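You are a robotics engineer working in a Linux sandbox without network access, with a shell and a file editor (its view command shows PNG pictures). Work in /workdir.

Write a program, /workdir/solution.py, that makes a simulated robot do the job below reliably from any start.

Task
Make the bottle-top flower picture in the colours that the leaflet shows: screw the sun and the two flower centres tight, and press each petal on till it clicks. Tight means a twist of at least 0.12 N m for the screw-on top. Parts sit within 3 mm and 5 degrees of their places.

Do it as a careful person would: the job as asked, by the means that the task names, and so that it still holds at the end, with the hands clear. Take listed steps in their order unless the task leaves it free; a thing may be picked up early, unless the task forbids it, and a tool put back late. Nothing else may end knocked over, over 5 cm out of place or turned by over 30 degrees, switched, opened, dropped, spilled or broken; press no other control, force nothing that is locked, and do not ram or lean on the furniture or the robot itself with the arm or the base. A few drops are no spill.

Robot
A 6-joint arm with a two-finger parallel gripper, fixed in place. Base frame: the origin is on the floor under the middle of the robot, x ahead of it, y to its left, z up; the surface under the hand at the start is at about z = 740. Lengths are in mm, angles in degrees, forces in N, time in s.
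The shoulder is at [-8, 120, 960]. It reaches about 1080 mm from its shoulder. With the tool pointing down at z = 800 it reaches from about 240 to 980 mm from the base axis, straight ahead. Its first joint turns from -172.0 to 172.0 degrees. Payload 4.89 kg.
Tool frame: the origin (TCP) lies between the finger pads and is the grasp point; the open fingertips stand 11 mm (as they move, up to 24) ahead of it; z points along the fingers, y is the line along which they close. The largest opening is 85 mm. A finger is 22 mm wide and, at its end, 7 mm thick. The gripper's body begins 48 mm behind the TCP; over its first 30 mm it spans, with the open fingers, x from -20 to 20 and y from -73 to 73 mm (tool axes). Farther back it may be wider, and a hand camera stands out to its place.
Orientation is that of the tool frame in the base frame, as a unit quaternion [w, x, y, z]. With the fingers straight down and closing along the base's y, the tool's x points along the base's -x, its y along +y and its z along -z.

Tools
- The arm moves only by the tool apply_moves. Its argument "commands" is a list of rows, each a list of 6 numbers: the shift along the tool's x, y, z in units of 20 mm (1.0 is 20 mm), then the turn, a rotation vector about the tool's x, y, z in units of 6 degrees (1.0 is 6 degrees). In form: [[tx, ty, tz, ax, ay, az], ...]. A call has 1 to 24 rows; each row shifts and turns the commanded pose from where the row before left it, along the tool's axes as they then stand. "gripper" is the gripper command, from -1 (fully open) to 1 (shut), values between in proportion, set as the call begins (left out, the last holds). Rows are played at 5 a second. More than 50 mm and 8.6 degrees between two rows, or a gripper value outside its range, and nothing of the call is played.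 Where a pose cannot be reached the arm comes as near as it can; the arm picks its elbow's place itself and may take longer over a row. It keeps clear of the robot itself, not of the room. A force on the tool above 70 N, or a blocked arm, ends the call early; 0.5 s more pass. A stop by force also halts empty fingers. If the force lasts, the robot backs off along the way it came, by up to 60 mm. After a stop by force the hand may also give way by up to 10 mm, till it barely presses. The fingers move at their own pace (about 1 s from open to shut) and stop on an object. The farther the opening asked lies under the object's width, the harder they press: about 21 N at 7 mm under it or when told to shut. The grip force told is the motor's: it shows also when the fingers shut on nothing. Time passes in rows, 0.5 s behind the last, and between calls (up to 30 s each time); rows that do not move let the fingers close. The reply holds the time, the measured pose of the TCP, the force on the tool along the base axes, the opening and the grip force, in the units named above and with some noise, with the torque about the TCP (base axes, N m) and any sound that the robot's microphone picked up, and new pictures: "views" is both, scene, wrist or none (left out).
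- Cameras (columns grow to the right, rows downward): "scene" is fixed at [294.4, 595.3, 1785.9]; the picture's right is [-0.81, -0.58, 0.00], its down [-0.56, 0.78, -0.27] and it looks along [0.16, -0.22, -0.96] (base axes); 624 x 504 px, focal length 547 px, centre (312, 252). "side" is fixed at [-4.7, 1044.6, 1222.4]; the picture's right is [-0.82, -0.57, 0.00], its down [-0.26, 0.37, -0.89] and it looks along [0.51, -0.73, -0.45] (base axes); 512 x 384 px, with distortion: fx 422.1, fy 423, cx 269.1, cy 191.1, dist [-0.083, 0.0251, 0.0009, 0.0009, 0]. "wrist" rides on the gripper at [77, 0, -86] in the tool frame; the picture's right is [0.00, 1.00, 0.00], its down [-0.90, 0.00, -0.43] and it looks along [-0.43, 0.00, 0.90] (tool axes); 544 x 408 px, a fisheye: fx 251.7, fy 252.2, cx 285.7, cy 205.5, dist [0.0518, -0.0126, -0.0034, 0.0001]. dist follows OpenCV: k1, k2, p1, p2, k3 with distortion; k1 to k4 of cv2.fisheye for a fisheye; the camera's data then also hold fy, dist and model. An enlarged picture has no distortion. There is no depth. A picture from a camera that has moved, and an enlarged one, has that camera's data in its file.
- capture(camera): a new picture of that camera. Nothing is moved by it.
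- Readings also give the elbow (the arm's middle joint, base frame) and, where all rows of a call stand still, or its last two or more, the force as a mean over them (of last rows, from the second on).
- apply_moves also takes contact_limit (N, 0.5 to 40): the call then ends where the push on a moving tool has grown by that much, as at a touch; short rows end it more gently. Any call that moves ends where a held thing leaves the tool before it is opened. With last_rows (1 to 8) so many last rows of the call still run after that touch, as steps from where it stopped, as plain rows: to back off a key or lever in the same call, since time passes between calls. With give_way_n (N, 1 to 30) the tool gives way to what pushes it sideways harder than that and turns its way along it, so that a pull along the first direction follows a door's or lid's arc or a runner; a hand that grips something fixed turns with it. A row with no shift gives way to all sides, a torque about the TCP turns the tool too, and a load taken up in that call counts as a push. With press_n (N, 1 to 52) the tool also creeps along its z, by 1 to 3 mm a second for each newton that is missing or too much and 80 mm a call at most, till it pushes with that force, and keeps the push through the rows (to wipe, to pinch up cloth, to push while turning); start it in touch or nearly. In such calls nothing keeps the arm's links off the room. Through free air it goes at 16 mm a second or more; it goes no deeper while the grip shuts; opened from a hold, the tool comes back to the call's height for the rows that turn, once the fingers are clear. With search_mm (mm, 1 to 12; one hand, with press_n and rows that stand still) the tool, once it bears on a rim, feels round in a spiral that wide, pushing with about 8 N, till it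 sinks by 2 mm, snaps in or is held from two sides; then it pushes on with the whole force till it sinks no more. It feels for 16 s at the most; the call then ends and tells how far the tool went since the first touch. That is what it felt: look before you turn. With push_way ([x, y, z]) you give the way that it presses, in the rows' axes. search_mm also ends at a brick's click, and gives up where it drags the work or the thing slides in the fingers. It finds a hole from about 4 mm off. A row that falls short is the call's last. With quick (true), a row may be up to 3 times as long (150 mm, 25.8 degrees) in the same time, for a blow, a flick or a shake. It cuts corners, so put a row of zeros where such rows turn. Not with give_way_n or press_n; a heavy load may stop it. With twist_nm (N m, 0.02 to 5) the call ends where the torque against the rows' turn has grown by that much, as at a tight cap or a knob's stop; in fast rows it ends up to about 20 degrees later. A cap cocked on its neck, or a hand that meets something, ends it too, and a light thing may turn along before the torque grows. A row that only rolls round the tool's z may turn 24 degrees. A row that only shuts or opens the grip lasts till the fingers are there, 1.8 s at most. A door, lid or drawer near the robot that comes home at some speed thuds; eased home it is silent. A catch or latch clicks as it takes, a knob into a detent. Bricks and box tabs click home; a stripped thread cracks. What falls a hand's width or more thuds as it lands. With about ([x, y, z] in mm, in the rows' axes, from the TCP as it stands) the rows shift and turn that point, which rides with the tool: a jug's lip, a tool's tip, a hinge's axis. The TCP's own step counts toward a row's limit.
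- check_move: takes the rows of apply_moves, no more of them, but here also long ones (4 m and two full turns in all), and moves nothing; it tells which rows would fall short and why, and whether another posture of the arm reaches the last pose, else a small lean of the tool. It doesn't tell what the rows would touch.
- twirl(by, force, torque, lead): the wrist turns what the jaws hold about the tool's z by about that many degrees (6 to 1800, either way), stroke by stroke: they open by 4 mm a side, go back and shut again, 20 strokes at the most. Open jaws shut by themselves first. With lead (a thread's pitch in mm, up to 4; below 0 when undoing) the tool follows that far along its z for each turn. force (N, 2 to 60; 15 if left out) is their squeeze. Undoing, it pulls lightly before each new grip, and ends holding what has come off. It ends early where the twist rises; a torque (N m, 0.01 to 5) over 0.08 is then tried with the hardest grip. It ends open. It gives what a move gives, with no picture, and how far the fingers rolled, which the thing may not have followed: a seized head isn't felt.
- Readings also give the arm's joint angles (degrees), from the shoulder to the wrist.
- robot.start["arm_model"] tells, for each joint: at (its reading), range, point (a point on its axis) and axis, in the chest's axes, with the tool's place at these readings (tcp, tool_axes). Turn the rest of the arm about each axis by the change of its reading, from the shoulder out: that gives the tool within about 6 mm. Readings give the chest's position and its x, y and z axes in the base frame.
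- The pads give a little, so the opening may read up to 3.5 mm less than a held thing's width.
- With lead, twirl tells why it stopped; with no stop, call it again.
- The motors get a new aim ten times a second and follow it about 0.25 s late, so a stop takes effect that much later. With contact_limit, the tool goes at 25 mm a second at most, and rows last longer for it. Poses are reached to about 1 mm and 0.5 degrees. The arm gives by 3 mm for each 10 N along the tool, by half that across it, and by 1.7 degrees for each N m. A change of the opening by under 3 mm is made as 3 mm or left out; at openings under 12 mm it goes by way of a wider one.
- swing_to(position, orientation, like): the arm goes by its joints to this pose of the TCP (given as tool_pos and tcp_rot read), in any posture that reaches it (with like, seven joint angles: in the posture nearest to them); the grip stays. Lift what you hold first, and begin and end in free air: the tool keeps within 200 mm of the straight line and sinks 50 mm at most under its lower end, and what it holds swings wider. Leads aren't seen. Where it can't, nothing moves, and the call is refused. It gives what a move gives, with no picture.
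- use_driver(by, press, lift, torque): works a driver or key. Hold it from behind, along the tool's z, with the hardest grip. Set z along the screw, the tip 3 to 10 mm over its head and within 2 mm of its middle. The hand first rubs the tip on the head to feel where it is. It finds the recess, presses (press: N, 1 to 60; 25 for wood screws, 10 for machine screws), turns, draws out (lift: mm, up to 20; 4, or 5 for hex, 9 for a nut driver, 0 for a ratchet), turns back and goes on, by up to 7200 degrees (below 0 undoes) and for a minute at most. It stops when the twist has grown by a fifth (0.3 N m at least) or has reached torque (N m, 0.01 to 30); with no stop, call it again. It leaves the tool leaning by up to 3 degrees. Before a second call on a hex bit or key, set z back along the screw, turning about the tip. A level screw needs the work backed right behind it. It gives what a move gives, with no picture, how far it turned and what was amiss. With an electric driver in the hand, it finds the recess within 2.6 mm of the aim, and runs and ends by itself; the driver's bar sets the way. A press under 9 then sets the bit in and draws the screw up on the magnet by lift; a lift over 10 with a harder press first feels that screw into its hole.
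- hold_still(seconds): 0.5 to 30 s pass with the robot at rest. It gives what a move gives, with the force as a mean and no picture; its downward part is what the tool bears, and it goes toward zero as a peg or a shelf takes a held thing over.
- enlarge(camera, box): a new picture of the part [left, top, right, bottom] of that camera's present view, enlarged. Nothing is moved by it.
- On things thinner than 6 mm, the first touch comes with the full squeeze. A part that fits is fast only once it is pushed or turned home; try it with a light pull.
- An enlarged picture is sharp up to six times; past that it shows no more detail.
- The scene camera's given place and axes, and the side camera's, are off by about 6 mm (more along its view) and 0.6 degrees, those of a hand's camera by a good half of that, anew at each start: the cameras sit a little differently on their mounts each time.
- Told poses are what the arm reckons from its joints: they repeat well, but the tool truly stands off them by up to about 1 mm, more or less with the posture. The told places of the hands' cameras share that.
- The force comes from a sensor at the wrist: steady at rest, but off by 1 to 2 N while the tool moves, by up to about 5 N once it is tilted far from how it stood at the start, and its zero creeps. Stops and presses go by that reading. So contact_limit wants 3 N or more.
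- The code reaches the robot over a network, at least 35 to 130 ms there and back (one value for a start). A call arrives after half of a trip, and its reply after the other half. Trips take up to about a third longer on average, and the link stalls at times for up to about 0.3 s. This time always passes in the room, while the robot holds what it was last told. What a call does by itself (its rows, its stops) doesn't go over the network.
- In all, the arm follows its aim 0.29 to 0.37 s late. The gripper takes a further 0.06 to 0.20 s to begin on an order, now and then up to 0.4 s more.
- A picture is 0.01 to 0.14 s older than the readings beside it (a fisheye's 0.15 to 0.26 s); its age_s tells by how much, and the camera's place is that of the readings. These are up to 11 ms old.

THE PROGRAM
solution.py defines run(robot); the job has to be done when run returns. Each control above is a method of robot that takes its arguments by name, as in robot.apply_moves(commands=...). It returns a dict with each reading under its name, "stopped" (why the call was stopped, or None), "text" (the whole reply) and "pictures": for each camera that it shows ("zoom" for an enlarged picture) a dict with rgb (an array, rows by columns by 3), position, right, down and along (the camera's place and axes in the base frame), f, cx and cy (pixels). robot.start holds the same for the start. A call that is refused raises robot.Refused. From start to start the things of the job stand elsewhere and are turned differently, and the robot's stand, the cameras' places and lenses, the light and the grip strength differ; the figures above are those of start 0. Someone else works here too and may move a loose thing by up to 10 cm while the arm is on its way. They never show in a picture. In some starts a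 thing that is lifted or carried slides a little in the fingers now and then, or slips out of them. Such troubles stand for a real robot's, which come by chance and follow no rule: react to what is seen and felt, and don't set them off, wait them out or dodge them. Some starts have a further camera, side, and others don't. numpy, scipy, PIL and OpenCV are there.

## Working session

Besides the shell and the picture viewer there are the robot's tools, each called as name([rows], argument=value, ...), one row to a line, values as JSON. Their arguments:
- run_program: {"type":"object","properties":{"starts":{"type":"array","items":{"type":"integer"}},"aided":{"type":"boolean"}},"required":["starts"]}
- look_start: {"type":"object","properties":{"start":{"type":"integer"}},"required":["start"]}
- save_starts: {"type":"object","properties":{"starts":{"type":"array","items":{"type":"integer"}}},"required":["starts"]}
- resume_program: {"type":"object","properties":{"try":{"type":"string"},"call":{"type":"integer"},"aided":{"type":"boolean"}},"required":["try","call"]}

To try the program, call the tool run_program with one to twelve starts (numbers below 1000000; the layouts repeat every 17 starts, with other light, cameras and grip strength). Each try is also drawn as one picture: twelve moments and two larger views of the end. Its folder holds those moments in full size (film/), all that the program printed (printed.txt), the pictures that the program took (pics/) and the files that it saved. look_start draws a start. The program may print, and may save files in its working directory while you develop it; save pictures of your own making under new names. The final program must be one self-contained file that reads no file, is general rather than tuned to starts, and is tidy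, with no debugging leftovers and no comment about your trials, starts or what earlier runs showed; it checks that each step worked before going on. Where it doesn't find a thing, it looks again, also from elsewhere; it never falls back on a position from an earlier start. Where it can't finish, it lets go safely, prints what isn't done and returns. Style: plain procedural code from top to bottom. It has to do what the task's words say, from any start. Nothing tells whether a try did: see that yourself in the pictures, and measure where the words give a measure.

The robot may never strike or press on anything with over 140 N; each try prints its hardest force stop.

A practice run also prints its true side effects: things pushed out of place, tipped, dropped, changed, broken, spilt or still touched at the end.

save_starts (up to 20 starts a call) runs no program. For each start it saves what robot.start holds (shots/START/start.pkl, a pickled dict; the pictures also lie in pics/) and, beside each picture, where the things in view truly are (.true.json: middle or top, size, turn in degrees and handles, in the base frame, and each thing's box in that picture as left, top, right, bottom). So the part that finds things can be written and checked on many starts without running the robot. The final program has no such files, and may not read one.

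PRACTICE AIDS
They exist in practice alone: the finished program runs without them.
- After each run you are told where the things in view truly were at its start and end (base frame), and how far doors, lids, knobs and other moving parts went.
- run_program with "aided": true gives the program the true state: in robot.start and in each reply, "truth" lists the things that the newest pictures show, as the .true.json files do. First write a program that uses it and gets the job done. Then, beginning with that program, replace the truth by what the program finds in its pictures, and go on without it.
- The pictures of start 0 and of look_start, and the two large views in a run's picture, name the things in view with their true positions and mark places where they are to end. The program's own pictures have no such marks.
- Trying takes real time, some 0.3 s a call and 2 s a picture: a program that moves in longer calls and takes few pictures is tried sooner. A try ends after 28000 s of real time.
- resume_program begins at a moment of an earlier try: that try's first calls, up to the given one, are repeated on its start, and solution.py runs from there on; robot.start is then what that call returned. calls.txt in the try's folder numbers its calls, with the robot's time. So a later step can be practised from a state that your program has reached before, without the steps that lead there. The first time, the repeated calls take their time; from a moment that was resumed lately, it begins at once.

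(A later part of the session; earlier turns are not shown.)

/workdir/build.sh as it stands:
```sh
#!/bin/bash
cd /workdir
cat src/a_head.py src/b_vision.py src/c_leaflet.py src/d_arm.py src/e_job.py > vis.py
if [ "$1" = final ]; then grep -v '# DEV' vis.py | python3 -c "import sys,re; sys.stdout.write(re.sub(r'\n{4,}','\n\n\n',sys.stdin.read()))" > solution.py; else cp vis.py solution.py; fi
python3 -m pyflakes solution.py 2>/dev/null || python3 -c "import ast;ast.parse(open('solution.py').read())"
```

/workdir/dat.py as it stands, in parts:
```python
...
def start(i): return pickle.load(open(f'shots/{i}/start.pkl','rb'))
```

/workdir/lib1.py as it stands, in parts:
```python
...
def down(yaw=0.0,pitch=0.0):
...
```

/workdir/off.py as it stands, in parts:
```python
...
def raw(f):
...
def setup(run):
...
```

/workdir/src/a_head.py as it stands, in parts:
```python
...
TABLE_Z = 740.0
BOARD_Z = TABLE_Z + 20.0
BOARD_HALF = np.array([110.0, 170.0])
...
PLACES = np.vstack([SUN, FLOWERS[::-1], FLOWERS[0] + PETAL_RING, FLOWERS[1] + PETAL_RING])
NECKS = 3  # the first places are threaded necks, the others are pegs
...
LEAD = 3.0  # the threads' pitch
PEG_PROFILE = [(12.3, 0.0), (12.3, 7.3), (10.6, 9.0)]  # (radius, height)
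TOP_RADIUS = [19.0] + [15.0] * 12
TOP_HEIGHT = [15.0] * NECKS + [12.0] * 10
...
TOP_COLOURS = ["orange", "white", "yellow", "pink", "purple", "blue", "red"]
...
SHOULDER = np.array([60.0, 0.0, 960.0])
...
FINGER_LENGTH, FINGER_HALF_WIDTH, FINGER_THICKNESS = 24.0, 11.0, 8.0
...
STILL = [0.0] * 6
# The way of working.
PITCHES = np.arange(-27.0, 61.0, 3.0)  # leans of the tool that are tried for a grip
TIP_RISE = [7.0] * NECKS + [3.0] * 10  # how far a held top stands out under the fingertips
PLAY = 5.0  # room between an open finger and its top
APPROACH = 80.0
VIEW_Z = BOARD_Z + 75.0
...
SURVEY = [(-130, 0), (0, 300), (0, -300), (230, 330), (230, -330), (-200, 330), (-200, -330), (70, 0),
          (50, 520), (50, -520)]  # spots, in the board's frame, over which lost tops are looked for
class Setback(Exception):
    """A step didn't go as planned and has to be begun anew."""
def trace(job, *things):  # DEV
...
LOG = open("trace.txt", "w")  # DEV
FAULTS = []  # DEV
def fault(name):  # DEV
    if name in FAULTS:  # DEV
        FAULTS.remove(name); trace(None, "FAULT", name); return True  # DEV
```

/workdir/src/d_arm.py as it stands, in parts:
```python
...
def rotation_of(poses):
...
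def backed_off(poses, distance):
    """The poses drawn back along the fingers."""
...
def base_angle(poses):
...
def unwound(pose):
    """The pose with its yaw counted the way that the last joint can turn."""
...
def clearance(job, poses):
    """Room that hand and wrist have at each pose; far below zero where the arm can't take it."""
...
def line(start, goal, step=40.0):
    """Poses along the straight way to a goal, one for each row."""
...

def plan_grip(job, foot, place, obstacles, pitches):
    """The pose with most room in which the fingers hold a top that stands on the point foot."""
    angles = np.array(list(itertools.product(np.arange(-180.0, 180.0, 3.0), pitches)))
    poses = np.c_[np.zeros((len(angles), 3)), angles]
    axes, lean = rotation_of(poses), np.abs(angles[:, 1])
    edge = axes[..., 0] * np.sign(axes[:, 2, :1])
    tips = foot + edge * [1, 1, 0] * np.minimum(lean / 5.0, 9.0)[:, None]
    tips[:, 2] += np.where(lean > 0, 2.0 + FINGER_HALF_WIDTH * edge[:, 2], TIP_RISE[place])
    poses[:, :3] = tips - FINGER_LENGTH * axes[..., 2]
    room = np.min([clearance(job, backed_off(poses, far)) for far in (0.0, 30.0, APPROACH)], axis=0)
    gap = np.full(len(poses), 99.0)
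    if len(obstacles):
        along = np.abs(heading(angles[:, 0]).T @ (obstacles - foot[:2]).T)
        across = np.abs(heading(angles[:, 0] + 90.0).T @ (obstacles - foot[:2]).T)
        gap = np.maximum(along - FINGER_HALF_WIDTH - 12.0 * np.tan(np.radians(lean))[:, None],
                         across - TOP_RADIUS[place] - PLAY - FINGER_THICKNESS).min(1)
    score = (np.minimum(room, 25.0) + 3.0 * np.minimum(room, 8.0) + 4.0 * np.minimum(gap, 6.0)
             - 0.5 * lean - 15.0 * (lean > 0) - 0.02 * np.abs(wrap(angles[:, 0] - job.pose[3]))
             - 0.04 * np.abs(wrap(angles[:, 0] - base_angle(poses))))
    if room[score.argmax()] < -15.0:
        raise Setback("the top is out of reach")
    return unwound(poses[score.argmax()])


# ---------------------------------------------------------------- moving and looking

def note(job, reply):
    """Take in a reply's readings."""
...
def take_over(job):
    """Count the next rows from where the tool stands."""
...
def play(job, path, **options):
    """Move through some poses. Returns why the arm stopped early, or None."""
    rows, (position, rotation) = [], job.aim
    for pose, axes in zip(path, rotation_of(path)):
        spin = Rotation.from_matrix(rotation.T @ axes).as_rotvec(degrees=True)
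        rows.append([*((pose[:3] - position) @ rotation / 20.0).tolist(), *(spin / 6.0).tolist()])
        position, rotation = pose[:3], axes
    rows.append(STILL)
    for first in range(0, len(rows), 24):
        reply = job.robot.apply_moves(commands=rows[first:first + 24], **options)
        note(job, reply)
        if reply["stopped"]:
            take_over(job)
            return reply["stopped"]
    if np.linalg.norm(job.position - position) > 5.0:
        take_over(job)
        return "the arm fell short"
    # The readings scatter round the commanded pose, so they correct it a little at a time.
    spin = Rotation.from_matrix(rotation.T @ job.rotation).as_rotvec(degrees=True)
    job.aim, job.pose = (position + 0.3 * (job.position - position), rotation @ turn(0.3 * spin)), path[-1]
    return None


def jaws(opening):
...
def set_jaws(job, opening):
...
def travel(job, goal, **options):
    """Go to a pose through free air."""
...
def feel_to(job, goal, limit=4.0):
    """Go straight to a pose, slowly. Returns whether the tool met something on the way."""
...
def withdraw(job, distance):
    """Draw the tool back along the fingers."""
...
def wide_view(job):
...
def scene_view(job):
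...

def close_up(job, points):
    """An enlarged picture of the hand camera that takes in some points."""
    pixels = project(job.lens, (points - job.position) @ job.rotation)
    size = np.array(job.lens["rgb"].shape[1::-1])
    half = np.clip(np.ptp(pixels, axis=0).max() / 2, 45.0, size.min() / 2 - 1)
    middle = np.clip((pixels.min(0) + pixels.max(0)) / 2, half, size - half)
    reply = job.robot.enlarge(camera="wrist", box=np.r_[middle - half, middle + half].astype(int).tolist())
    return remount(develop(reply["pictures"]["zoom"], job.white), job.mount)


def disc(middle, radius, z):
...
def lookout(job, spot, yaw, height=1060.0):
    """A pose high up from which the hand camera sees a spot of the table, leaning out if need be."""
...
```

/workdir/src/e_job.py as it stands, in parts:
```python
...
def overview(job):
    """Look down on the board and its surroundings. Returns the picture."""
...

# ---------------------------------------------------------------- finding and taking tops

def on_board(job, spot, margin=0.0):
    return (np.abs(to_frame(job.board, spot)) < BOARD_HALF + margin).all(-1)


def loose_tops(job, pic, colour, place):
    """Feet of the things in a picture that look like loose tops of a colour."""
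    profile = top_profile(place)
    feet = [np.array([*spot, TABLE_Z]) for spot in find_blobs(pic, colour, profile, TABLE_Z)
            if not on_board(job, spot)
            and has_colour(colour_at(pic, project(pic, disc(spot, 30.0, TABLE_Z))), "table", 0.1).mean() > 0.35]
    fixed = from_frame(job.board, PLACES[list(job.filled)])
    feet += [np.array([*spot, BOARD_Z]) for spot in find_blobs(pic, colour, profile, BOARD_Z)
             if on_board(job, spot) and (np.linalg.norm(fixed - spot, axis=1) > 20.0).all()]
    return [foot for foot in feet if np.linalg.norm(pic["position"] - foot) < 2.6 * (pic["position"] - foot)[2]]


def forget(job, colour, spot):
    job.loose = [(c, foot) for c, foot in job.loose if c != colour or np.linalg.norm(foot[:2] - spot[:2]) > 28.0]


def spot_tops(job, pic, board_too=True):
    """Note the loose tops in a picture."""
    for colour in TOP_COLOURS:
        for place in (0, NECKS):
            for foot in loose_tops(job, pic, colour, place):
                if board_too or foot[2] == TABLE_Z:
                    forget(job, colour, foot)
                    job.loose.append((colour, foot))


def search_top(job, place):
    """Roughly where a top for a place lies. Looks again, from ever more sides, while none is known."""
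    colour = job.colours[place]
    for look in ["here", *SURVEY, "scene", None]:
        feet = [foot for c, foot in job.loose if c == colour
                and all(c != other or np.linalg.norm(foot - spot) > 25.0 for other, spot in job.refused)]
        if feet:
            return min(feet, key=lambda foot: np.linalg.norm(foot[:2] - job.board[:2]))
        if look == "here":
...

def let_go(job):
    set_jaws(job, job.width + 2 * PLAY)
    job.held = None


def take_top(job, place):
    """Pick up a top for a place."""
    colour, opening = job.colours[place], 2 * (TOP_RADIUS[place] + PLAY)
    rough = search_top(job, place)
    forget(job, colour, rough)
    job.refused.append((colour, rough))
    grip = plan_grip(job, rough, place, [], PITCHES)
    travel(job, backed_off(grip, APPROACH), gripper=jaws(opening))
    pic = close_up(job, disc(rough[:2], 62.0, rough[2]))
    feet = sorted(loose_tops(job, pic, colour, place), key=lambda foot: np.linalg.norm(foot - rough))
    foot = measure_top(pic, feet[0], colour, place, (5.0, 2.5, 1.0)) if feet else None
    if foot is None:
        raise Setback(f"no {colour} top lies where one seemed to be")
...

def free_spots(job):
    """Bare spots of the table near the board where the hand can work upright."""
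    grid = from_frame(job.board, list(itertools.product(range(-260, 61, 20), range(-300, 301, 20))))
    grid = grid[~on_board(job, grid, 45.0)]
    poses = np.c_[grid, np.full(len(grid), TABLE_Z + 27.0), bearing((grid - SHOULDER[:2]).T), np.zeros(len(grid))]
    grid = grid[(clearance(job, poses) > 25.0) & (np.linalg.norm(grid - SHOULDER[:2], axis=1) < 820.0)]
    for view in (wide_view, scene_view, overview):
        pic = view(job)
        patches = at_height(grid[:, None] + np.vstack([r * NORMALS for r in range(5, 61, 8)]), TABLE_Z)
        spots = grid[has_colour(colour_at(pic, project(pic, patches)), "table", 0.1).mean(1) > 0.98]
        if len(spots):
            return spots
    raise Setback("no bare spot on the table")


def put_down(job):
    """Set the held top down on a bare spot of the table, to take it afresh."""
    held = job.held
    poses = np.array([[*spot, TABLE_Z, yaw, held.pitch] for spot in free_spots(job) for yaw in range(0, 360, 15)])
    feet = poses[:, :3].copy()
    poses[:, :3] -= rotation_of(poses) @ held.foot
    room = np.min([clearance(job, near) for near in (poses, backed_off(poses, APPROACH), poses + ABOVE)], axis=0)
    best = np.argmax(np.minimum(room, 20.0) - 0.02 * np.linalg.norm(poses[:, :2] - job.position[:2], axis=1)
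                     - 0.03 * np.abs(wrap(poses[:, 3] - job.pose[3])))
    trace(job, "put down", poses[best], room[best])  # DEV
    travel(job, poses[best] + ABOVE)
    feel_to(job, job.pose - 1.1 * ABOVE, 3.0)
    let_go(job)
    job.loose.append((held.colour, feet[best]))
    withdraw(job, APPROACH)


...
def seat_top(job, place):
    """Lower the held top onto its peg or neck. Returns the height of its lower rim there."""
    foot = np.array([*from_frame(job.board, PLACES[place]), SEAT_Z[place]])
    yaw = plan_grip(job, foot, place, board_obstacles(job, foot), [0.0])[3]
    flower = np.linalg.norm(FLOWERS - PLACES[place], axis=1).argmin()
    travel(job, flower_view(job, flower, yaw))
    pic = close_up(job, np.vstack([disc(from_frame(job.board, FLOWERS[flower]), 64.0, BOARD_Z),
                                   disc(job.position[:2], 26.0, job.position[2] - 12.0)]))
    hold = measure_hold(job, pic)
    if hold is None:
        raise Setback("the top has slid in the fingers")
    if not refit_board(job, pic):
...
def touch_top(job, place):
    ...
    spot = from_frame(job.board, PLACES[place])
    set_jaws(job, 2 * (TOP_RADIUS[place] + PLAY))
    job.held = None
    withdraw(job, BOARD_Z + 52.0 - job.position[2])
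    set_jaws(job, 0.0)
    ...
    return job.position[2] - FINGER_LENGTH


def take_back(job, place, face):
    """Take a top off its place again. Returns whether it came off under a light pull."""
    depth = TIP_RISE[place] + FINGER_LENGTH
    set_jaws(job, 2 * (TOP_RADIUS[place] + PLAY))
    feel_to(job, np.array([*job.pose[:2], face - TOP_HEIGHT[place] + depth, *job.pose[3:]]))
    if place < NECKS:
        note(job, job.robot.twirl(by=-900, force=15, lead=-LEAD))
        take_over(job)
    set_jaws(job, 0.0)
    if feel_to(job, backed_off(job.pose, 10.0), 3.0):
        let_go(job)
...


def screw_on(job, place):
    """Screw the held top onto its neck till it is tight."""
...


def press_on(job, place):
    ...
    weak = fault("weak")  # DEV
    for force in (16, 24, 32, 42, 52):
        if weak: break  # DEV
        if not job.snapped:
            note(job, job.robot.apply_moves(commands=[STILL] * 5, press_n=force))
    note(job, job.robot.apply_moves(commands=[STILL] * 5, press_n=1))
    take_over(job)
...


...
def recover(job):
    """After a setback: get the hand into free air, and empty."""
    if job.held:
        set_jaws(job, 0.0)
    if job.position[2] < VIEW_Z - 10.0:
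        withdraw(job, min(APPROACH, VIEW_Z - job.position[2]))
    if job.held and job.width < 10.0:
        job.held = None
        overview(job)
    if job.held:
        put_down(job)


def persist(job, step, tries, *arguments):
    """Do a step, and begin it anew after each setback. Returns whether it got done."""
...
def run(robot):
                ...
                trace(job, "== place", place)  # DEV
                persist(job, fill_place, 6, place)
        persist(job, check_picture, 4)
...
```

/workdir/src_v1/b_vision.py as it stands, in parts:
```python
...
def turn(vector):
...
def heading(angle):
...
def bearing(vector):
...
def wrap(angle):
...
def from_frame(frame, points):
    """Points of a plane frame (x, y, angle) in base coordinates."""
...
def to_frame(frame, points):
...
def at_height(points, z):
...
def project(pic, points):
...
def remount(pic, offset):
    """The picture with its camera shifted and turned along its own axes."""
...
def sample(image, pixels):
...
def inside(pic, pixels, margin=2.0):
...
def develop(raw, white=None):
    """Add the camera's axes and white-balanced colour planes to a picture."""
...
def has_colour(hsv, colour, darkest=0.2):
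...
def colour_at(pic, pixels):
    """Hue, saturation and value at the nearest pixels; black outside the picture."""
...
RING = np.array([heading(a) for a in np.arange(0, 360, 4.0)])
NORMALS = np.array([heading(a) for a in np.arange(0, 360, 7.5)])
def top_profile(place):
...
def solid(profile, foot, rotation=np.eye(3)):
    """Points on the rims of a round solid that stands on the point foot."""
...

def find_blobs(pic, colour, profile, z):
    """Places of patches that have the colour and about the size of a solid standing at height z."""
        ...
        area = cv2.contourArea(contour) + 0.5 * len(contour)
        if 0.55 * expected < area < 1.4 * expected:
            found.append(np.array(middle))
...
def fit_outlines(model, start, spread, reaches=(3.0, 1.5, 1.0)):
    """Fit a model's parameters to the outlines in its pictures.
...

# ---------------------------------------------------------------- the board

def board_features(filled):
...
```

View /workdir/my/t.png

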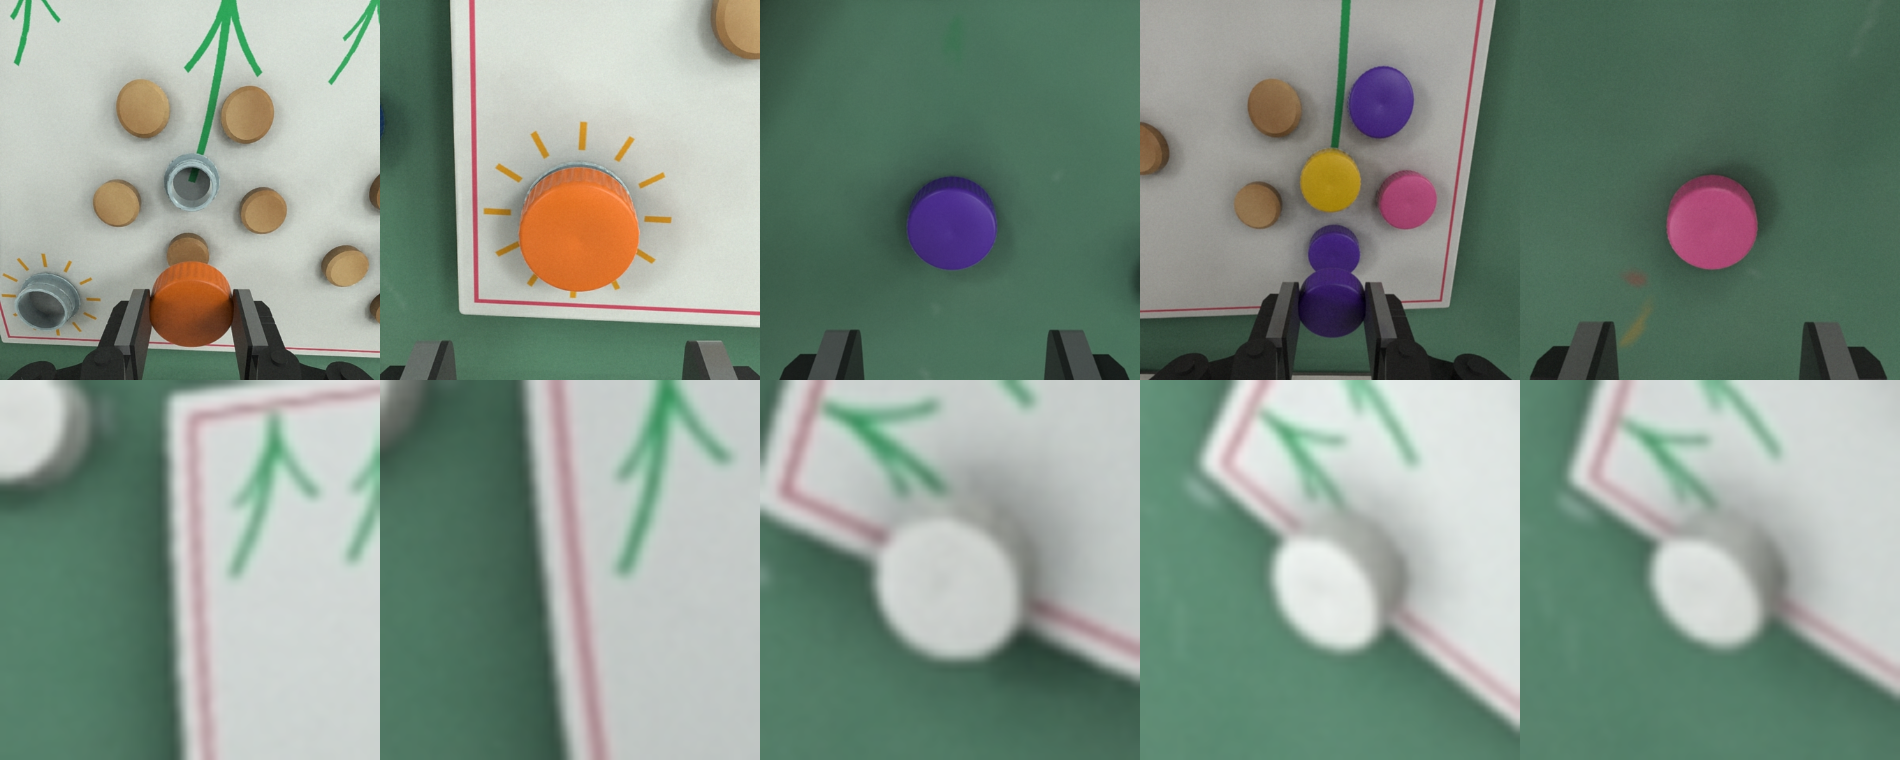

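```bash
cd /workdir && cp -r src src_v2 && python3 - <<'E'
p='src/b_vision.py'; s=open(p).read()
s=s.replace('''def find_blobs(pic, colour, profile, z):''','''def lying_top(place, lie):
    """Points on the rims of a top; its lie is its middle and the level rotation vector that tips it over."""
    rotation = turn([*lie[3:], 0.0])
    return solid(top_profile(place), lie[:3] - rotation[:, 2] * TOP_HEIGHT[place] / 2, rotation)


def find_blobs(pic, colour, profile, z, least=0.55):''')
s=s.replace("if 0.55 * expected < area < 1.4 * expected:","if least * expected < area < 1.4 * expected:")
s=s.replace('''# ---------------------------------------------------------------- the board
''','''def edge_score(pic, inner, outer, colour):
    """How well rows of pixel pairs straddle the outline of a coloured thing, from 0 to 1."""
    contrast = np.linalg.norm(sample(pic["tones"], inner) - sample(pic["tones"], outer), axis=-1)
    return (has_colour(colour_at(pic, inner), colour, 0.1) * inside(pic, outer) * contrast / (contrast + 0.1)).mean(-1)


def fit_lie(pics, foot, colour, place):
    """How a top lies near a rough place, from pictures from several sides; None if no top is there."""
    middles = foot + np.array(list(itertools.product(range(-16, 17, 2), range(-16, 17, 2), np.arange(6, 25, 2.5))))
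    centre, normals = middles.mean(0), NORMALS[::2]
    tips = [tilt * heading(angle) for tilt, step in ((0, 360), (20, 45), (43, 30), (66, 24), (90, 24))
            for angle in range(0, 360, step)]
    guesses = []
    for tip in tips:
        score = 0.0
        for pic in pics:
            pixels = project(pic, lying_top(place, np.r_[centre, tip])) - project(pic, centre)
            outlines = project(pic, middles)[:, None] + pixels[(pixels @ normals.T).argmax(0)]
            step = 2.0 * normals * pic["f"] / np.linalg.norm(centre - pic["position"])
            score = score + edge_score(pic, outlines - step, outlines + step, colour)
        guesses.append((score.max(), *middles[score.argmax()], *tip))
    fits = [fit_outlines(lambda x: [(pic, lying_top(place, x), colour) for pic in pics], guess[1:],
                         np.array([10.0, 10.0, 10.0, 60.0, 60.0])) for guess in sorted(guesses)[-6:]]
    lie, shares = max(fits, key=lambda fit: fit[1].sum())
    trace(None, "lie", colour, lie, shares, lie[:3] - foot)  # DEV
    return lie if shares.mean() > 0.6 else None


def looks_hollow(pic, middle, axis, place):
    """Whether the end of a top that its axis points to is the open one: dark inside a bright rim."""
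    across = np.linalg.svd(axis[None])[2][1:]
    end = middle + axis * TOP_HEIGHT[place] / 2
    radii = TOP_RADIUS[place] - np.arange(0.4, 9.0, 0.4)
    shade = sample(pic["tones"], project(pic, end + radii[:, None, None] * (RING @ across)))[..., 3]
    dip = np.median(shade[:5].max(0) - shade[7:].min(0))
    trace(None, "dip", dip)  # DEV
    return dip > 0.12


# ---------------------------------------------------------------- the board
''')
open(p,'w').write(s)

p='src/d_arm.py'; s=open(p).read()
a=s.index("def plan_grip("); b=s.index("# ---------------------------------------------------------------- moving and looking")
s=s[:a]+'''def rate_grips(job, foot, place, obstacles, angles):
    """Poses at some yaws and pitches that hold a top standing on the point foot, and marks for their room."""
    poses = np.c_[np.zeros((len(angles), 3)), angles]
    axes, lean = rotation_of(poses), np.abs(angles[:, 1])
    edge = axes[..., 0] * np.sign(axes[:, 2, :1])
    tips = foot + edge * [1, 1, 0] * np.minimum(lean / 5.0, 9.0)[:, None]
    tips[:, 2] += np.where(lean > 0, 2.0 + FINGER_HALF_WIDTH * edge[:, 2], TIP_RISE[place])
    poses[:, :3] = tips - FINGER_LENGTH * axes[..., 2]
    room = np.min([clearance(job, backed_off(poses, far)) for far in (0.0, 30.0, APPROACH)], axis=0)
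    gap = np.full(len(poses), 99.0)
    if len(obstacles):
        along = np.abs(heading(angles[:, 0]).T @ (obstacles - foot[:2]).T)
        across = np.abs(heading(angles[:, 0] + 90.0).T @ (obstacles - foot[:2]).T) - TOP_RADIUS[place]
        gap = np.max([along - FINGER_HALF_WIDTH - 12.0 * np.tan(np.radians(lean))[:, None],
                      across - PLAY - FINGER_THICKNESS, -across], axis=0).min(1)
    marks = (np.minimum(room, 25.0) + 3.0 * np.minimum(room, 8.0) + 4.0 * np.minimum(gap, 6.0)
             - 0.5 * lean - 15.0 * (lean > 0) - 0.02 * np.abs(wrap(angles[:, 0] - job.pose[3]))
             - 0.04 * np.abs(wrap(angles[:, 0] - base_angle(poses))))
    if room.max() < -15.0:
        raise Setback("the top is out of reach")
    return poses, np.where(room < -15.0, -np.inf, marks)


def plan_grip(job, foot, place, obstacles, angles=GRIP_ANGLES):
    """The best pose for holding an upright top."""
    poses, marks = rate_grips(job, foot, place, obstacles, angles)
    return unwound(poses[marks.argmax()])


def plan_righting(job, middle, axis, place, obstacles, floor):
    """The best pose for gripping a top that lies anyhow, and the pitch that then brings it most upright."""
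    yaws, pitches = GRIP_ANGLES.T
    tilts = bearing([np.full(len(yaws), axis[2]), axis[:2] @ heading(yaws)])
    rests = np.clip(pitches - tilts, PITCHES[0], PITCHES[-1])
    left = np.abs(tilts + rests - pitches)
    liking = (45.0 * (left < 35.0) + 45.0 * (left < 97.0) - 0.3 * left - 150.0 * np.abs(axis[:2] @ heading(yaws + 90.0))
              + np.random.normal(0.0, 2.0, len(yaws)))
    foot = np.array([*middle[:2], max(floor, middle[2] - TOP_HEIGHT[place] / 2 - 4.0)])
    choices = []
    for shift in (0.0, 6.0, -6.0):
        poses, marks = rate_grips(job, foot + shift * axis * [1, 1, 0], place, obstacles, GRIP_ANGLES)
        best = np.argmax(marks + liking)
        choices.append((marks[best] + liking[best] - abs(shift), unwound(poses[best]), rests[best]))
    return max(choices, key=lambda choice: choice[0])[1:]


def viewpoints(job, spot):
    """Poses with room from which the hand camera sees a spot, and the directions from the spot to the camera."""
    poses = backed_off(np.array([[*spot, yaw, pitch] for yaw in range(0, 360, 15) for pitch in PITCHES[1::4]]), 105.0)
    poses = poses[clearance(job, poses) > 8.0]
    if not len(poses):
        raise Setback("the top is out of reach")
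    sights = poses[:, :3] + rotation_of(poses) @ job.lens["position"] - spot
    return poses, sights / np.linalg.norm(sights, axis=1, keepdims=True)


'''+s[b:]
s=s.replace('''        reply = job.robot.apply_moves(commands=rows[first:first + 24], **options)
        note(job, reply)
        if reply["stopped"]:
            take_over(job)
            return reply["stopped"]
''','''        if job.held and drop_now(job, rows[first:first + 24], options): return "the held thing left the tool"  # DEV
        reply = job.robot.apply_moves(commands=rows[first:first + 24], **options)
        note(job, reply)
        if reply["stopped"] or (job.held and job.width < EMPTY):
            take_over(job)
            return reply["stopped"] or "the top has slipped out of the fingers"
''')
s=s.replace('''def close_up(job, points):''','''def close_up(job, points):''')
s=s.replace('''    return remount(develop(reply["pictures"]["zoom"], job.white), job.mount)''','''    job.truth = reply.get("truth")  # DEV
    return remount(develop(reply["pictures"]["zoom"], job.white), job.mount)''')
open(p,'w').write(s)

p='src/a_head.py'; s=open(p).read()
s=s.replace('''PITCHES = np.arange(-27.0, 61.0, 3.0)  # leans of the tool that are tried for a grip
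''','''PITCHES = np.arange(-27.0, 61.0, 3.0)  # leans of the tool that keep the hand clear of the table
GRIP_ANGLES = np.array(list(itertools.product(np.arange(-180.0, 180.0, 3.0), PITCHES)))
UPRIGHT = GRIP_ANGLES[GRIP_ANGLES[:, 1] == 0]
''')
s=s.replace("PLAY = 5.0  # room between an open finger and its top\n","PLAY = 4.0  # room between an open finger and its top\nEMPTY = 10.0  # fingers that shut closer than this hold nothing\n")
s=s.replace('FAULTS = []  # DEV','''FAULTS = []  # DEV
DROPS = SimpleNamespace(chance=0.0, rng=None, done=set())  # DEV
def drop_now(job, rows, options):  # DEV
    if DROPS.rng is None: DROPS.rng = np.random.default_rng(int(job.robot.start["tool_pos"][0] * 10))  # DEV
    if job.held.place in DROPS.done or DROPS.rng.random() > DROPS.chance * min(len(rows), 12) / 8: return False  # DEV
    DROPS.done.add(job.held.place); k = int(DROPS.rng.integers(0, len(rows)))  # DEV
    if k: note(job, job.robot.apply_moves(commands=rows[:k], **options))  # DEV
    if job.position[2] < 800: rows = [STILL] * 30  # DEV
    note(job, job.robot.apply_moves(commands=rows[k:k + 2], gripper=jaws(job.width + 5))); take_over(job)  # DEV
    if job.position[2] < 815: play(job, line(job.pose, job.pose + [0, 0, 25, 0, 0]))  # DEV
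    set_jaws(job, 0.0); trace(job, "DROP", job.position); return True  # DEV''')
open(p,'w').write(s)

p='src/e_job.py'; s=open(p).read()
a=s.index("# ---------------------------------------------------------------- finding and taking tops"); b=s.index("def free_spots(job):")
s=s[:a]+'''# ---------------------------------------------------------------- finding and taking tops

def on_board(job, spot, margin=0.0):
    return (np.abs(to_frame(job.board, spot)) < BOARD_HALF + margin).all(-1)


def loose_tops(job, pic, colour, place, least=0.55):
    """Feet of the things in a picture that look like loose tops of a colour."""
    profile = top_profile(place)
    feet = [np.array([*spot, TABLE_Z]) for spot in find_blobs(pic, colour, profile, TABLE_Z, least)
            if not on_board(job, spot, -5.0)
            and has_colour(colour_at(pic, project(pic, disc(spot, 30.0, TABLE_Z))), "table", 0.1).mean() > 0.2]
    fixed = from_frame(job.board, PLACES[list(job.filled)])
    feet += [np.array([*spot, BOARD_Z]) for spot in find_blobs(pic, colour, profile, BOARD_Z, least)
             if on_board(job, spot) and (np.linalg.norm(fixed - spot, axis=1) > 14.0).all()]
    return [foot for foot in feet if np.linalg.norm(pic["position"] - foot) < 2.6 * (pic["position"] - foot)[2]]


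def forget(job, colour, spot):
    job.loose = [(c, foot) for c, foot in job.loose if c != colour or np.linalg.norm(foot[:2] - spot[:2]) > 28.0]


def remember(job, colour, foot):
    forget(job, colour, foot)
    job.loose.append((colour, foot))


def spot_tops(job, pic, board_too=True):
    """Note the loose tops in a picture."""
    for colour in TOP_COLOURS:
        for place in (0, NECKS):
            for foot in loose_tops(job, pic, colour, place):
                if board_too or foot[2] == TABLE_Z:
                    remember(job, colour, foot)


def spot_fallen(job, place):
    """Look closely for a top that has fallen on the board or beside it, where its colour may not stand out."""
    colour = job.colours[place]
    for foot in loose_tops(job, overview(job), colour, place, 0.3):
        remember(job, colour, foot)
    pic = close_up(job, disc(job.board[:2], 215.0, BOARD_Z))
    spots = from_frame(job.board, list(itertools.product(range(-130, 131, 2), range(-190, 191, 2))))
    known = [*from_frame(job.board, PLACES[list(job.filled)]), *(foot[:2] for c, foot in job.refused if c == colour)]
    for spot in known:
        spots = spots[np.linalg.norm(spots - spot, axis=1) > 9.0]
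    rims = [project(pic, at_height(spots[:, None] + (TOP_RADIUS[place] + side) * NORMALS[::2], BOARD_Z + 14.0))
            for side in (-3.0, 2.0)]
    score = edge_score(pic, *rims, colour)
    trace(job, "fallen", colour, spots[score.argmax()], score.max())  # DEV
    if score.max() > 0.4:
        spot = spots[score.argmax()]
        remember(job, colour, np.array([*spot, BOARD_Z]))


def search_top(job, place):
    """Roughly where a top for a place lies. Looks again, from ever more sides, while none is known."""
    colour = job.colours[place]
    for look in ["here", "board", *SURVEY, "scene", None]:
        feet = [foot for c, foot in job.loose if c == colour
                and all(c != other or np.linalg.norm(foot - spot) > 15.0 for other, spot in job.refused)]
        if feet:
            return min(feet, key=lambda foot: np.linalg.norm(foot[:2] - job.board[:2]))
        if look == "here":
            spot_tops(job, wide_view(job))
        elif look == "board":
            spot_fallen(job, place)
        elif look == "scene":
            spot_tops(job, scene_view(job), board_too=False)
        elif look:
            spot = from_frame(job.board, look)
            pose = lookout(job, spot, bearing(spot - SHOULDER[:2]))
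            if pose is not None:
                travel(job, pose, gripper=jaws(85.0))
                for foot in loose_tops(job, wide_view(job), colour, place, 0.3):
                    remember(job, colour, foot)
    job.refused = []
    raise Setback(f"no loose {colour} top is to be seen")


def measure_top(pic, foot, colour, place, reaches):
    """The foot of a top, from its outline; None if the outline isn't that of a top lying flat."""
    fit, shares = fit_outlines(lambda x: [(pic, solid(top_profile(place), [*x, foot[2]]), colour)],
                               foot[:2], 20.0, reaches)
    trace(None, "top", colour, fit, fit - foot[:2], shares)  # DEV
    return np.array([*fit, foot[2]]) if shares[0] > 0.75 else None


def board_obstacles(job, spot):
    """Points on the rims of the pegs, necks and fitted tops round a spot of the board."""
    return np.vstack([middle + (TOP_RADIUS[p] if p in job.filled or p < NECKS else PEG_PROFILE[0][0]) * NORMALS
                      for p, middle in enumerate(from_frame(job.board, PLACES)) if np.linalg.norm(middle - spot[:2]) > 4.0])


def table_obstacles(pics, lie, place):
    """Points round a top where no picture shows bare table."""
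    spots = lie[:2] + np.vstack([r * RING for r in np.arange(TOP_RADIUS[place] + 1, TOP_RADIUS[place] + 26, 2.0)])
    seen, bare = np.zeros((2, len(spots)), bool)
    for pic in pics:
        pixels = project(pic, at_height(spots, TABLE_Z))
        own = project(pic, lie[:3] + 1.15 * (lying_top(place, lie) - lie[:3]))
        seen |= ((pixels @ NORMALS.T) > (own @ NORMALS.T).max(0)).any(1) & inside(pic, pixels)
        bare |= sample(cv2.medianBlur(has_colour(pic["hsv"], "table", 0.08).astype(np.uint8), 13), pixels) > 0
    return spots[seen & ~bare]


def open_round(job, place):
    set_jaws(job, 2 * (TOP_RADIUS[place] + PLAY))
    job.held = None


def shut_on(job, place, middle, pitch, square=False):
    """Shut the fingers on a top. It is upright when the tool has that pitch."""
    set_jaws(job, 0.0)
    if abs(job.width - 2 * TOP_RADIUS[place]) > 3.5:
        set_jaws(job, max(job.width, 2 * TOP_RADIUS[place]) + 2 * PLAY)
        raise Setback(f"the fingers missed the {job.colours[place]} top")
    job.held = SimpleNamespace(place=place, middle=(middle - job.position) @ job.rotation, pitch=pitch, square=square)


def take_upright(job, place, pic, foot):
    """Pick up a top that stands on the table."""
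    colour, half = job.colours[place], np.array([0.0, 0.0, TOP_HEIGHT[place] / 2])
    grip = plan_grip(job, foot, place, table_obstacles([pic], np.r_[foot + half, 0.0, 0.0], place))
    trace(job, "grip", grip, clearance(job, grip[None]))  # DEV
    travel(job, backed_off(grip, APPROACH))
    if feel_to(job, backed_off(grip, 24.0)):
        raise Setback("something is in the fingers' way")
    near = measure_top(close_up(job, disc(foot[:2], 32.0, foot[2] + 6.0)), foot, colour, place, (3.0, 1.5, 1.0))
    if near is None:
        raise Setback(f"the {colour} top has been moved")
    grip[:3] += near - foot + job.pose[:3] - job.position
    if feel_to(job, grip) and np.linalg.norm(job.position - grip[:3]) > 2.5:
        raise Setback("something is in the fingers' way")
    shut_on(job, place, near + half, grip[4], square=grip[4] == 0)
    withdraw(job, APPROACH)


def measure_lie(job, place, foot):
    """Look at a top from several sides. Returns its middle, the axis towards its face, and what lies round it."""
    poses, sights = viewpoints(job, foot + [0.0, 0.0, 10.0])
    marks = -0.008 * np.abs(poses[:, 4]) - 0.0005 * np.abs(wrap(poses[:, 3] - job.pose[3]))
    apart, pics = np.ones(len(poses)), []
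    for _ in range(3):
        best = np.argmax(marks + apart)
        travel(job, poses[best], gripper=jaws(60.0))
        pics.append(close_up(job, disc(foot[:2], 55.0, foot[2] + 10.0)))
        apart = np.minimum(apart, np.linalg.norm(sights - sights[best], axis=1))
    lie = fit_lie(pics, foot, job.colours[place], place)
    dump(job, "lie", pics, foot, place)  # DEV
    if lie is None:
        raise Setback(f"no {job.colours[place]} top lies where one seemed to be")
    middle, axis = lie[:3], turn([*lie[3:], 0.0])[:, 2]
    poses, sights = viewpoints(job, middle)
    best = np.argmax(np.minimum(np.abs(sights @ axis), 0.85) - 0.003 * np.abs(poses[:, 4])
                     - 0.0002 * np.abs(wrap(poses[:, 3] - job.pose[3])))
    travel(job, poses[best])
    axis *= np.sign(sights[best] @ axis)
    pic = close_up(job, disc(middle[:2], 40.0, middle[2]))
    dump(job, "end", [pic], (middle, axis), place)  # DEV
    if looks_hollow(pic, middle, axis, place):
        axis = -axis
    return middle, axis, board_obstacles(job, middle) if on_board(job, middle[:2]) else table_obstacles(pics, lie, place)


def lift_off(job, place):
    """Lift the held top a little, and unscrew it if its thread has caught. Returns whether it came."""
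    if not feel_to(job, job.pose + [0.0, 0.0, 12.0, 0.0, 0.0], 3.0):
        return True
    if place < NECKS and not job.held.pitch:
        note(job, job.robot.twirl(by=-900, force=15, lead=-LEAD))
        take_over(job)
        return True
    open_round(job, place)
    withdraw(job, 50.0)
    return False


def take_fallen(job, place, foot):
    """Pick up a top that lies on the board, aslant, on its side or upside down."""
    middle, axis, obstacles = measure_lie(job, place, foot)
    job.refused.pop()
    floor = BOARD_Z if on_board(job, middle[:2]) else TABLE_Z
    remember(job, job.colours[place], np.array([*middle[:2], floor]))
    grip, pitch = plan_righting(job, middle, axis, place, obstacles, floor)
    trace(job, "righting", middle, axis, grip, pitch)  # DEV
    travel(job, backed_off(grip, APPROACH), gripper=jaws(2 * (TOP_RADIUS[place] + PLAY)))
    grip[:3] += job.pose[:3] - job.position
    if feel_to(job, grip, 3.0):
        withdraw(job, 0.5)
    shut_on(job, place, middle, pitch)
    forget(job, job.colours[place], middle)
    if not lift_off(job, place):
        raise Setback("the fallen top is stuck")
    withdraw(job, 60.0)


def take_top(job, place):
    """Pick up a top for a place."""
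    colour = job.colours[place]
    rough = search_top(job, place)
    forget(job, colour, rough)
    job.refused.append((colour, rough))
    travel(job, backed_off(plan_grip(job, rough, place, []), APPROACH), gripper=jaws(2 * (TOP_RADIUS[place] + PLAY)))
    pic = close_up(job, disc(rough[:2], 62.0, rough[2]))
    feet = sorted(loose_tops(job, pic, colour, place, 0.3), key=lambda foot: np.linalg.norm(foot - rough))
    if rough[2] == BOARD_Z:
        return take_fallen(job, place, rough)
    if not feet:
        raise Setback(f"no {colour} top lies where one seemed to be")
    foot = measure_top(pic, feet[0], colour, place, (5.0, 2.5, 1.0))
    up = np.array([0.0, 0.0, 1.0])
    if foot is None or foot[2] == BOARD_Z or looks_hollow(pic, foot + up * TOP_HEIGHT[place] / 2, up, place):
        return take_fallen(job, place, feet[0])
    job.refused.pop()
    job.loose.append((colour, rough))
    forget(job, colour, foot)
    return take_upright(job, place, pic, foot)


'''+s[b:]
s=s.replace('''    poses[:, :3] -= rotation_of(poses) @ held.foot
''','''    poses[:, :3] += [0.0, 0.0, TOP_HEIGHT[held.place] / 2] - rotation_of(poses) @ held.middle
''')
s=s.replace('''    let_go(job)
    job.loose.append((held.colour, feet[best]))''','''    open_round(job, held.place)
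    remember(job, job.colours[held.place], feet[best])''')
s=s.replace('''    held = job.held
    axes = job.rotation @ np.diag([1.0, -1.0, -1.0])

    def model(x):
        foot = job.position + job.rotation @ [x[0], x[1], held.foot[2]]
        return [(pic, solid(top_profile(held.place), foot, axes), held.colour)]

    fit, shares = fit_outlines(model, [held.foot[0], 0.0], np.array([3.0, 0.5]), (2.5, 1.2, 0.8))
    trace(job, "hold", held.foot, fit, shares)  # DEV
    if shares[0] < 0.5 or abs(fit[0] - held.foot[0]) > 1.3:
        return None
    return np.array([*fit, held.foot[2]])
''','''    place, middle = job.held.place, job.held.middle
    axes, depth = job.rotation @ np.diag([1.0, -1.0, -1.0]), middle[2] + TOP_HEIGHT[place] / 2
    fit, shares = fit_outlines(
        lambda x: [(pic, solid(top_profile(place), job.position + job.rotation @ [*x, depth], axes), job.colours[place])],
        [middle[0], 0.0], np.array([3.0, 0.5]), (2.5, 1.2, 0.8))
    trace(job, "hold", middle, fit, shares)  # DEV
    return np.array([*fit, depth]) if shares[0] > 0.5 and abs(fit[0] - middle[0]) < 1.6 else None
''')
s=s.replace("board_obstacles(job, foot), [0.0])[3]","board_obstacles(job, foot), UPRIGHT)[3]")
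s=s.replace('''    set_jaws(job, 2 * (TOP_RADIUS[place] + PLAY))
    job.held = None
    withdraw(job, BOARD_Z + 52.0''','''    open_round(job, place)
    withdraw(job, BOARD_Z + 52.0''')
a=s.index("def take_back("); b=s.index("def screw_on(")
s=s[:a]+'''def take_back(job, place, face):
    """Take a top off its place again. Returns whether it came off under a light pull."""
    foot = face - TOP_HEIGHT[place]
    open_round(job, place)
    feel_to(job, np.array([*job.pose[:2], foot + TIP_RISE[place] + FINGER_LENGTH, *job.pose[3:]]))
    shut_on(job, place, np.array([*job.position[:2], (foot + face) / 2]), 0.0)
    return lift_off(job, place)


'''+s[b:]
s=s.replace('''    for force in (16, 24, 32, 42, 52):
        if weak: break  # DEV
        if not job.snapped:
            note(job, job.robot.apply_moves(commands=[STILL] * 5, press_n=force))
''','''    for force in (22, 32, 42, 52):
        if weak: break  # DEV
        note(job, job.robot.apply_moves(commands=[STILL] * 6, press_n=force))
        if job.snapped:
            break
''')
s=s.replace('''    take_top(job, place)
    if job.held.pitch:
        put_down(job)
        take_top(job, place)
    (screw_on''','''    for _ in range(6):
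        take_top(job, place)
        if job.held.square:
            break
        put_down(job)
    else:
        raise Setback("the top won't stand upright")
    (screw_on''')
s=s.replace('''    if job.held and job.width < 10.0:
        job.held = None
        overview(job)
    if job.held:''','''    if job.held and job.width < EMPTY:
        place, job.held = job.held.place, None
        spot_fallen(job, place)
    if job.held:''')
s=s.replace('''    if job.held:
        set_jaws(job, 0.0)
    if job.position[2] < VIEW_Z - 10.0:
        withdraw(job, min(APPROACH, VIEW_Z - job.position[2]))
    if job.held and job.width < EMPTY:
        place, job.held = job.held.place, None
        spot_fallen(job, place)
''','''    lost = None
    if job.held:
        set_jaws(job, 0.0)
        if job.width < EMPTY:
            lost, job.held = job.held, None
    if job.position[2] < VIEW_Z - 10.0:
        withdraw(job, min(APPROACH, VIEW_Z - job.position[2]))
    if lost:
        spot_fallen(job, lost.place)
''')
s=s.replace("persist(job, fill_place, 6, place)","persist(job, fill_place, 10, place)")
open(p,'w').write(s)
p='src/a_head.py'; s=open(p).read()
s=s.replace('FAULTS = []  # DEV','''FAULTS = []  # DEV
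def dump(job, kind, pics, what, place, count=itertools.count()):  # DEV
    import pickle  # DEV
    spot = np.array(what if kind == "lie" else what[0])  # DEV
    truth = min([t for t in job.truth or [] if "top" in t["name"]], key=lambda t: np.linalg.norm(np.array(t["centre"]) - spot), default=None)  # DEV
    if truth and kind == "lie": trace(job, "truth", truth["centre"], truth["tilt"])  # DEV
    pickle.dump(dict(kind=kind, pics=[{k: v for k, v in p.items() if k not in ("hsv", "tones")} for p in pics], what=what, place=place, colour=job.colours[place], truth=truth, white=job.white, board=job.board, filled=dict(job.filled)), open(f"dump{next(count):03d}.pkl", "wb"))  # DEV''')
open(p,'w').write(s)
E
./build.sh && sed -i 's/DROPS = SimpleNamespace(chance=0.0/DROPS = SimpleNamespace(chance=0.33/' solution.py && python3 - <<'E'
# distribution of the hollow cue on ordinary (upright) tops and on the upside-down one of try 45
from off import *
import off
def dips(run):
    job=setup(run); out=[]
    T=[(m.group(1),np.array(m.group(2).split(),float)) for m in re.finditer(r'top (\w+) \[(.*?)\].*\n   grip',open(f'runs/{run}/trace.txt').read())]
    for f in pics(run,'zoom'):
        r=raw(f)
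        if not 915<r['position'][2]<945: continue
        p=job.get(f)
        for c,xy in T:
            if np.linalg.norm(project(p,np.array([*xy,740.]))-np.array(p['rgb'].shape[1::-1])/2)<25 and not on_board(job,xy):
                place=0 if c=='orange' else 1 if c in('white','yellow') else 3
                up=np.array([0,0,1.]); rec=[]
                off.trace=lambda j,*a: rec.append(a[-1])
                looks_hollow(p,np.array([*xy,740+TOP_HEIGHT[place]/2]),up,place); out.append((c[:3],round(float(rec[0]),2))); break
    return out
for run in ('020_start45','020_start40','020_start34','017_start16'): print(run,' '.join(f'{c}{d}' for c,d in dips(run)))
E
```

```text
020_start45 
020_start40 
020_start34 
017_start16 
```

```bash
cd /workdir && cat > ev_dip.py <<'E'
from off import *
import off,sys
def dips(run):
    job=setup(run); out=[]
    T=[(m.group(1),np.array(m.group(2).split(),float)) for m in re.finditer(r'top (\w+) \[([^\]]*)\].*\n   grip',open(f'runs/{run}/trace.txt').read())]
    for f in pics(run,'zoom'):
        r=raw(f)
        if not 926<r['position'][2]<945: continue
        p=job.get(f)
        for c,xy in T:
            u=project(p,np.array([*xy,752.]))
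            if abs(np.linalg.norm(p['position'][:2]-xy)-77)<10 and inside(p,u,60) and has_colour(colour_at(p,u[None]),c)[0] and not on_board(job,xy):
                place=0 if c=='orange' else 1 if c in('white','yellow') else 3
                up=np.array([0,0,1.]); rec=[]
                off.trace=lambda j,*a: rec.append(a[-1])
                looks_hollow(p,np.array([*xy,740+TOP_HEIGHT[place]/2]),up,place); out.append((c[:3],round(float(rec[0]),2))); break
    return out
for run in sys.argv[1:]: print(run,' '.join(f'{c}{d}' for c,d in dips(run)))
E
python3 ev_dip.py 020_start45 020_start40 020_start34 017_start16
```

```text
020_start45 ora0.04 whi0.03 yel0.03 pur0.05 pur0.05 pin0.03 pur0.05 pur0.06 pin0.03 pin0.72 pin0.7 pin0.32 pin0.43 pin0.66 red0.11 blu0.04 red0.09 red0.1 blu0.03 pin0.58 pin0.63 pin0.62 pin0.63 pin0.61 pin0.64
020_start40 ora0.04 whi0.02 yel0.04 pur0.05 pur0.65 pur0.02 pin0.01 pin0.03 pur0.05 pur0.65 pur0.65 pur0.63 pur0.65 pur0.68 pin0.01 red0.12 blu0.06 red0.15 red0.1 blu0.04 pur0.65 pur0.68 pur0.66 pur0.68
020_start34 ora0.04 whi0.02 yel0.05 pur0.03 pin0.02 pur0.1 pur0.06 pin0.02 red0.09 blu0.07 red0.15 red0.19 red0.1 blu0.11
017_start16 ora0.03 whi0.01 yel0.04 pur0.05 pin0.02 pur0.04 pur0.06 pin0.01 red0.1 blu0.05 red0.1 red0.08 blu0.03
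```

```bash
cd /workdir && sed -i 's/return dip > 0.12/return dip > 0.25/' src/b_vision.py && cat > bd.sh <<'E'
#!/bin/bash
# dev build with injected drops
cd /workdir; ./build.sh; sed -i "s/DROPS = SimpleNamespace(chance=0.0/DROPS = SimpleNamespace(chance=${1:-0.33}/" solution.py
sed -i 's/print("Setback:", trouble)/pass/' solution.py
E
chmod +x bd.sh; ./bd.sh
```

```text
(no output)
```

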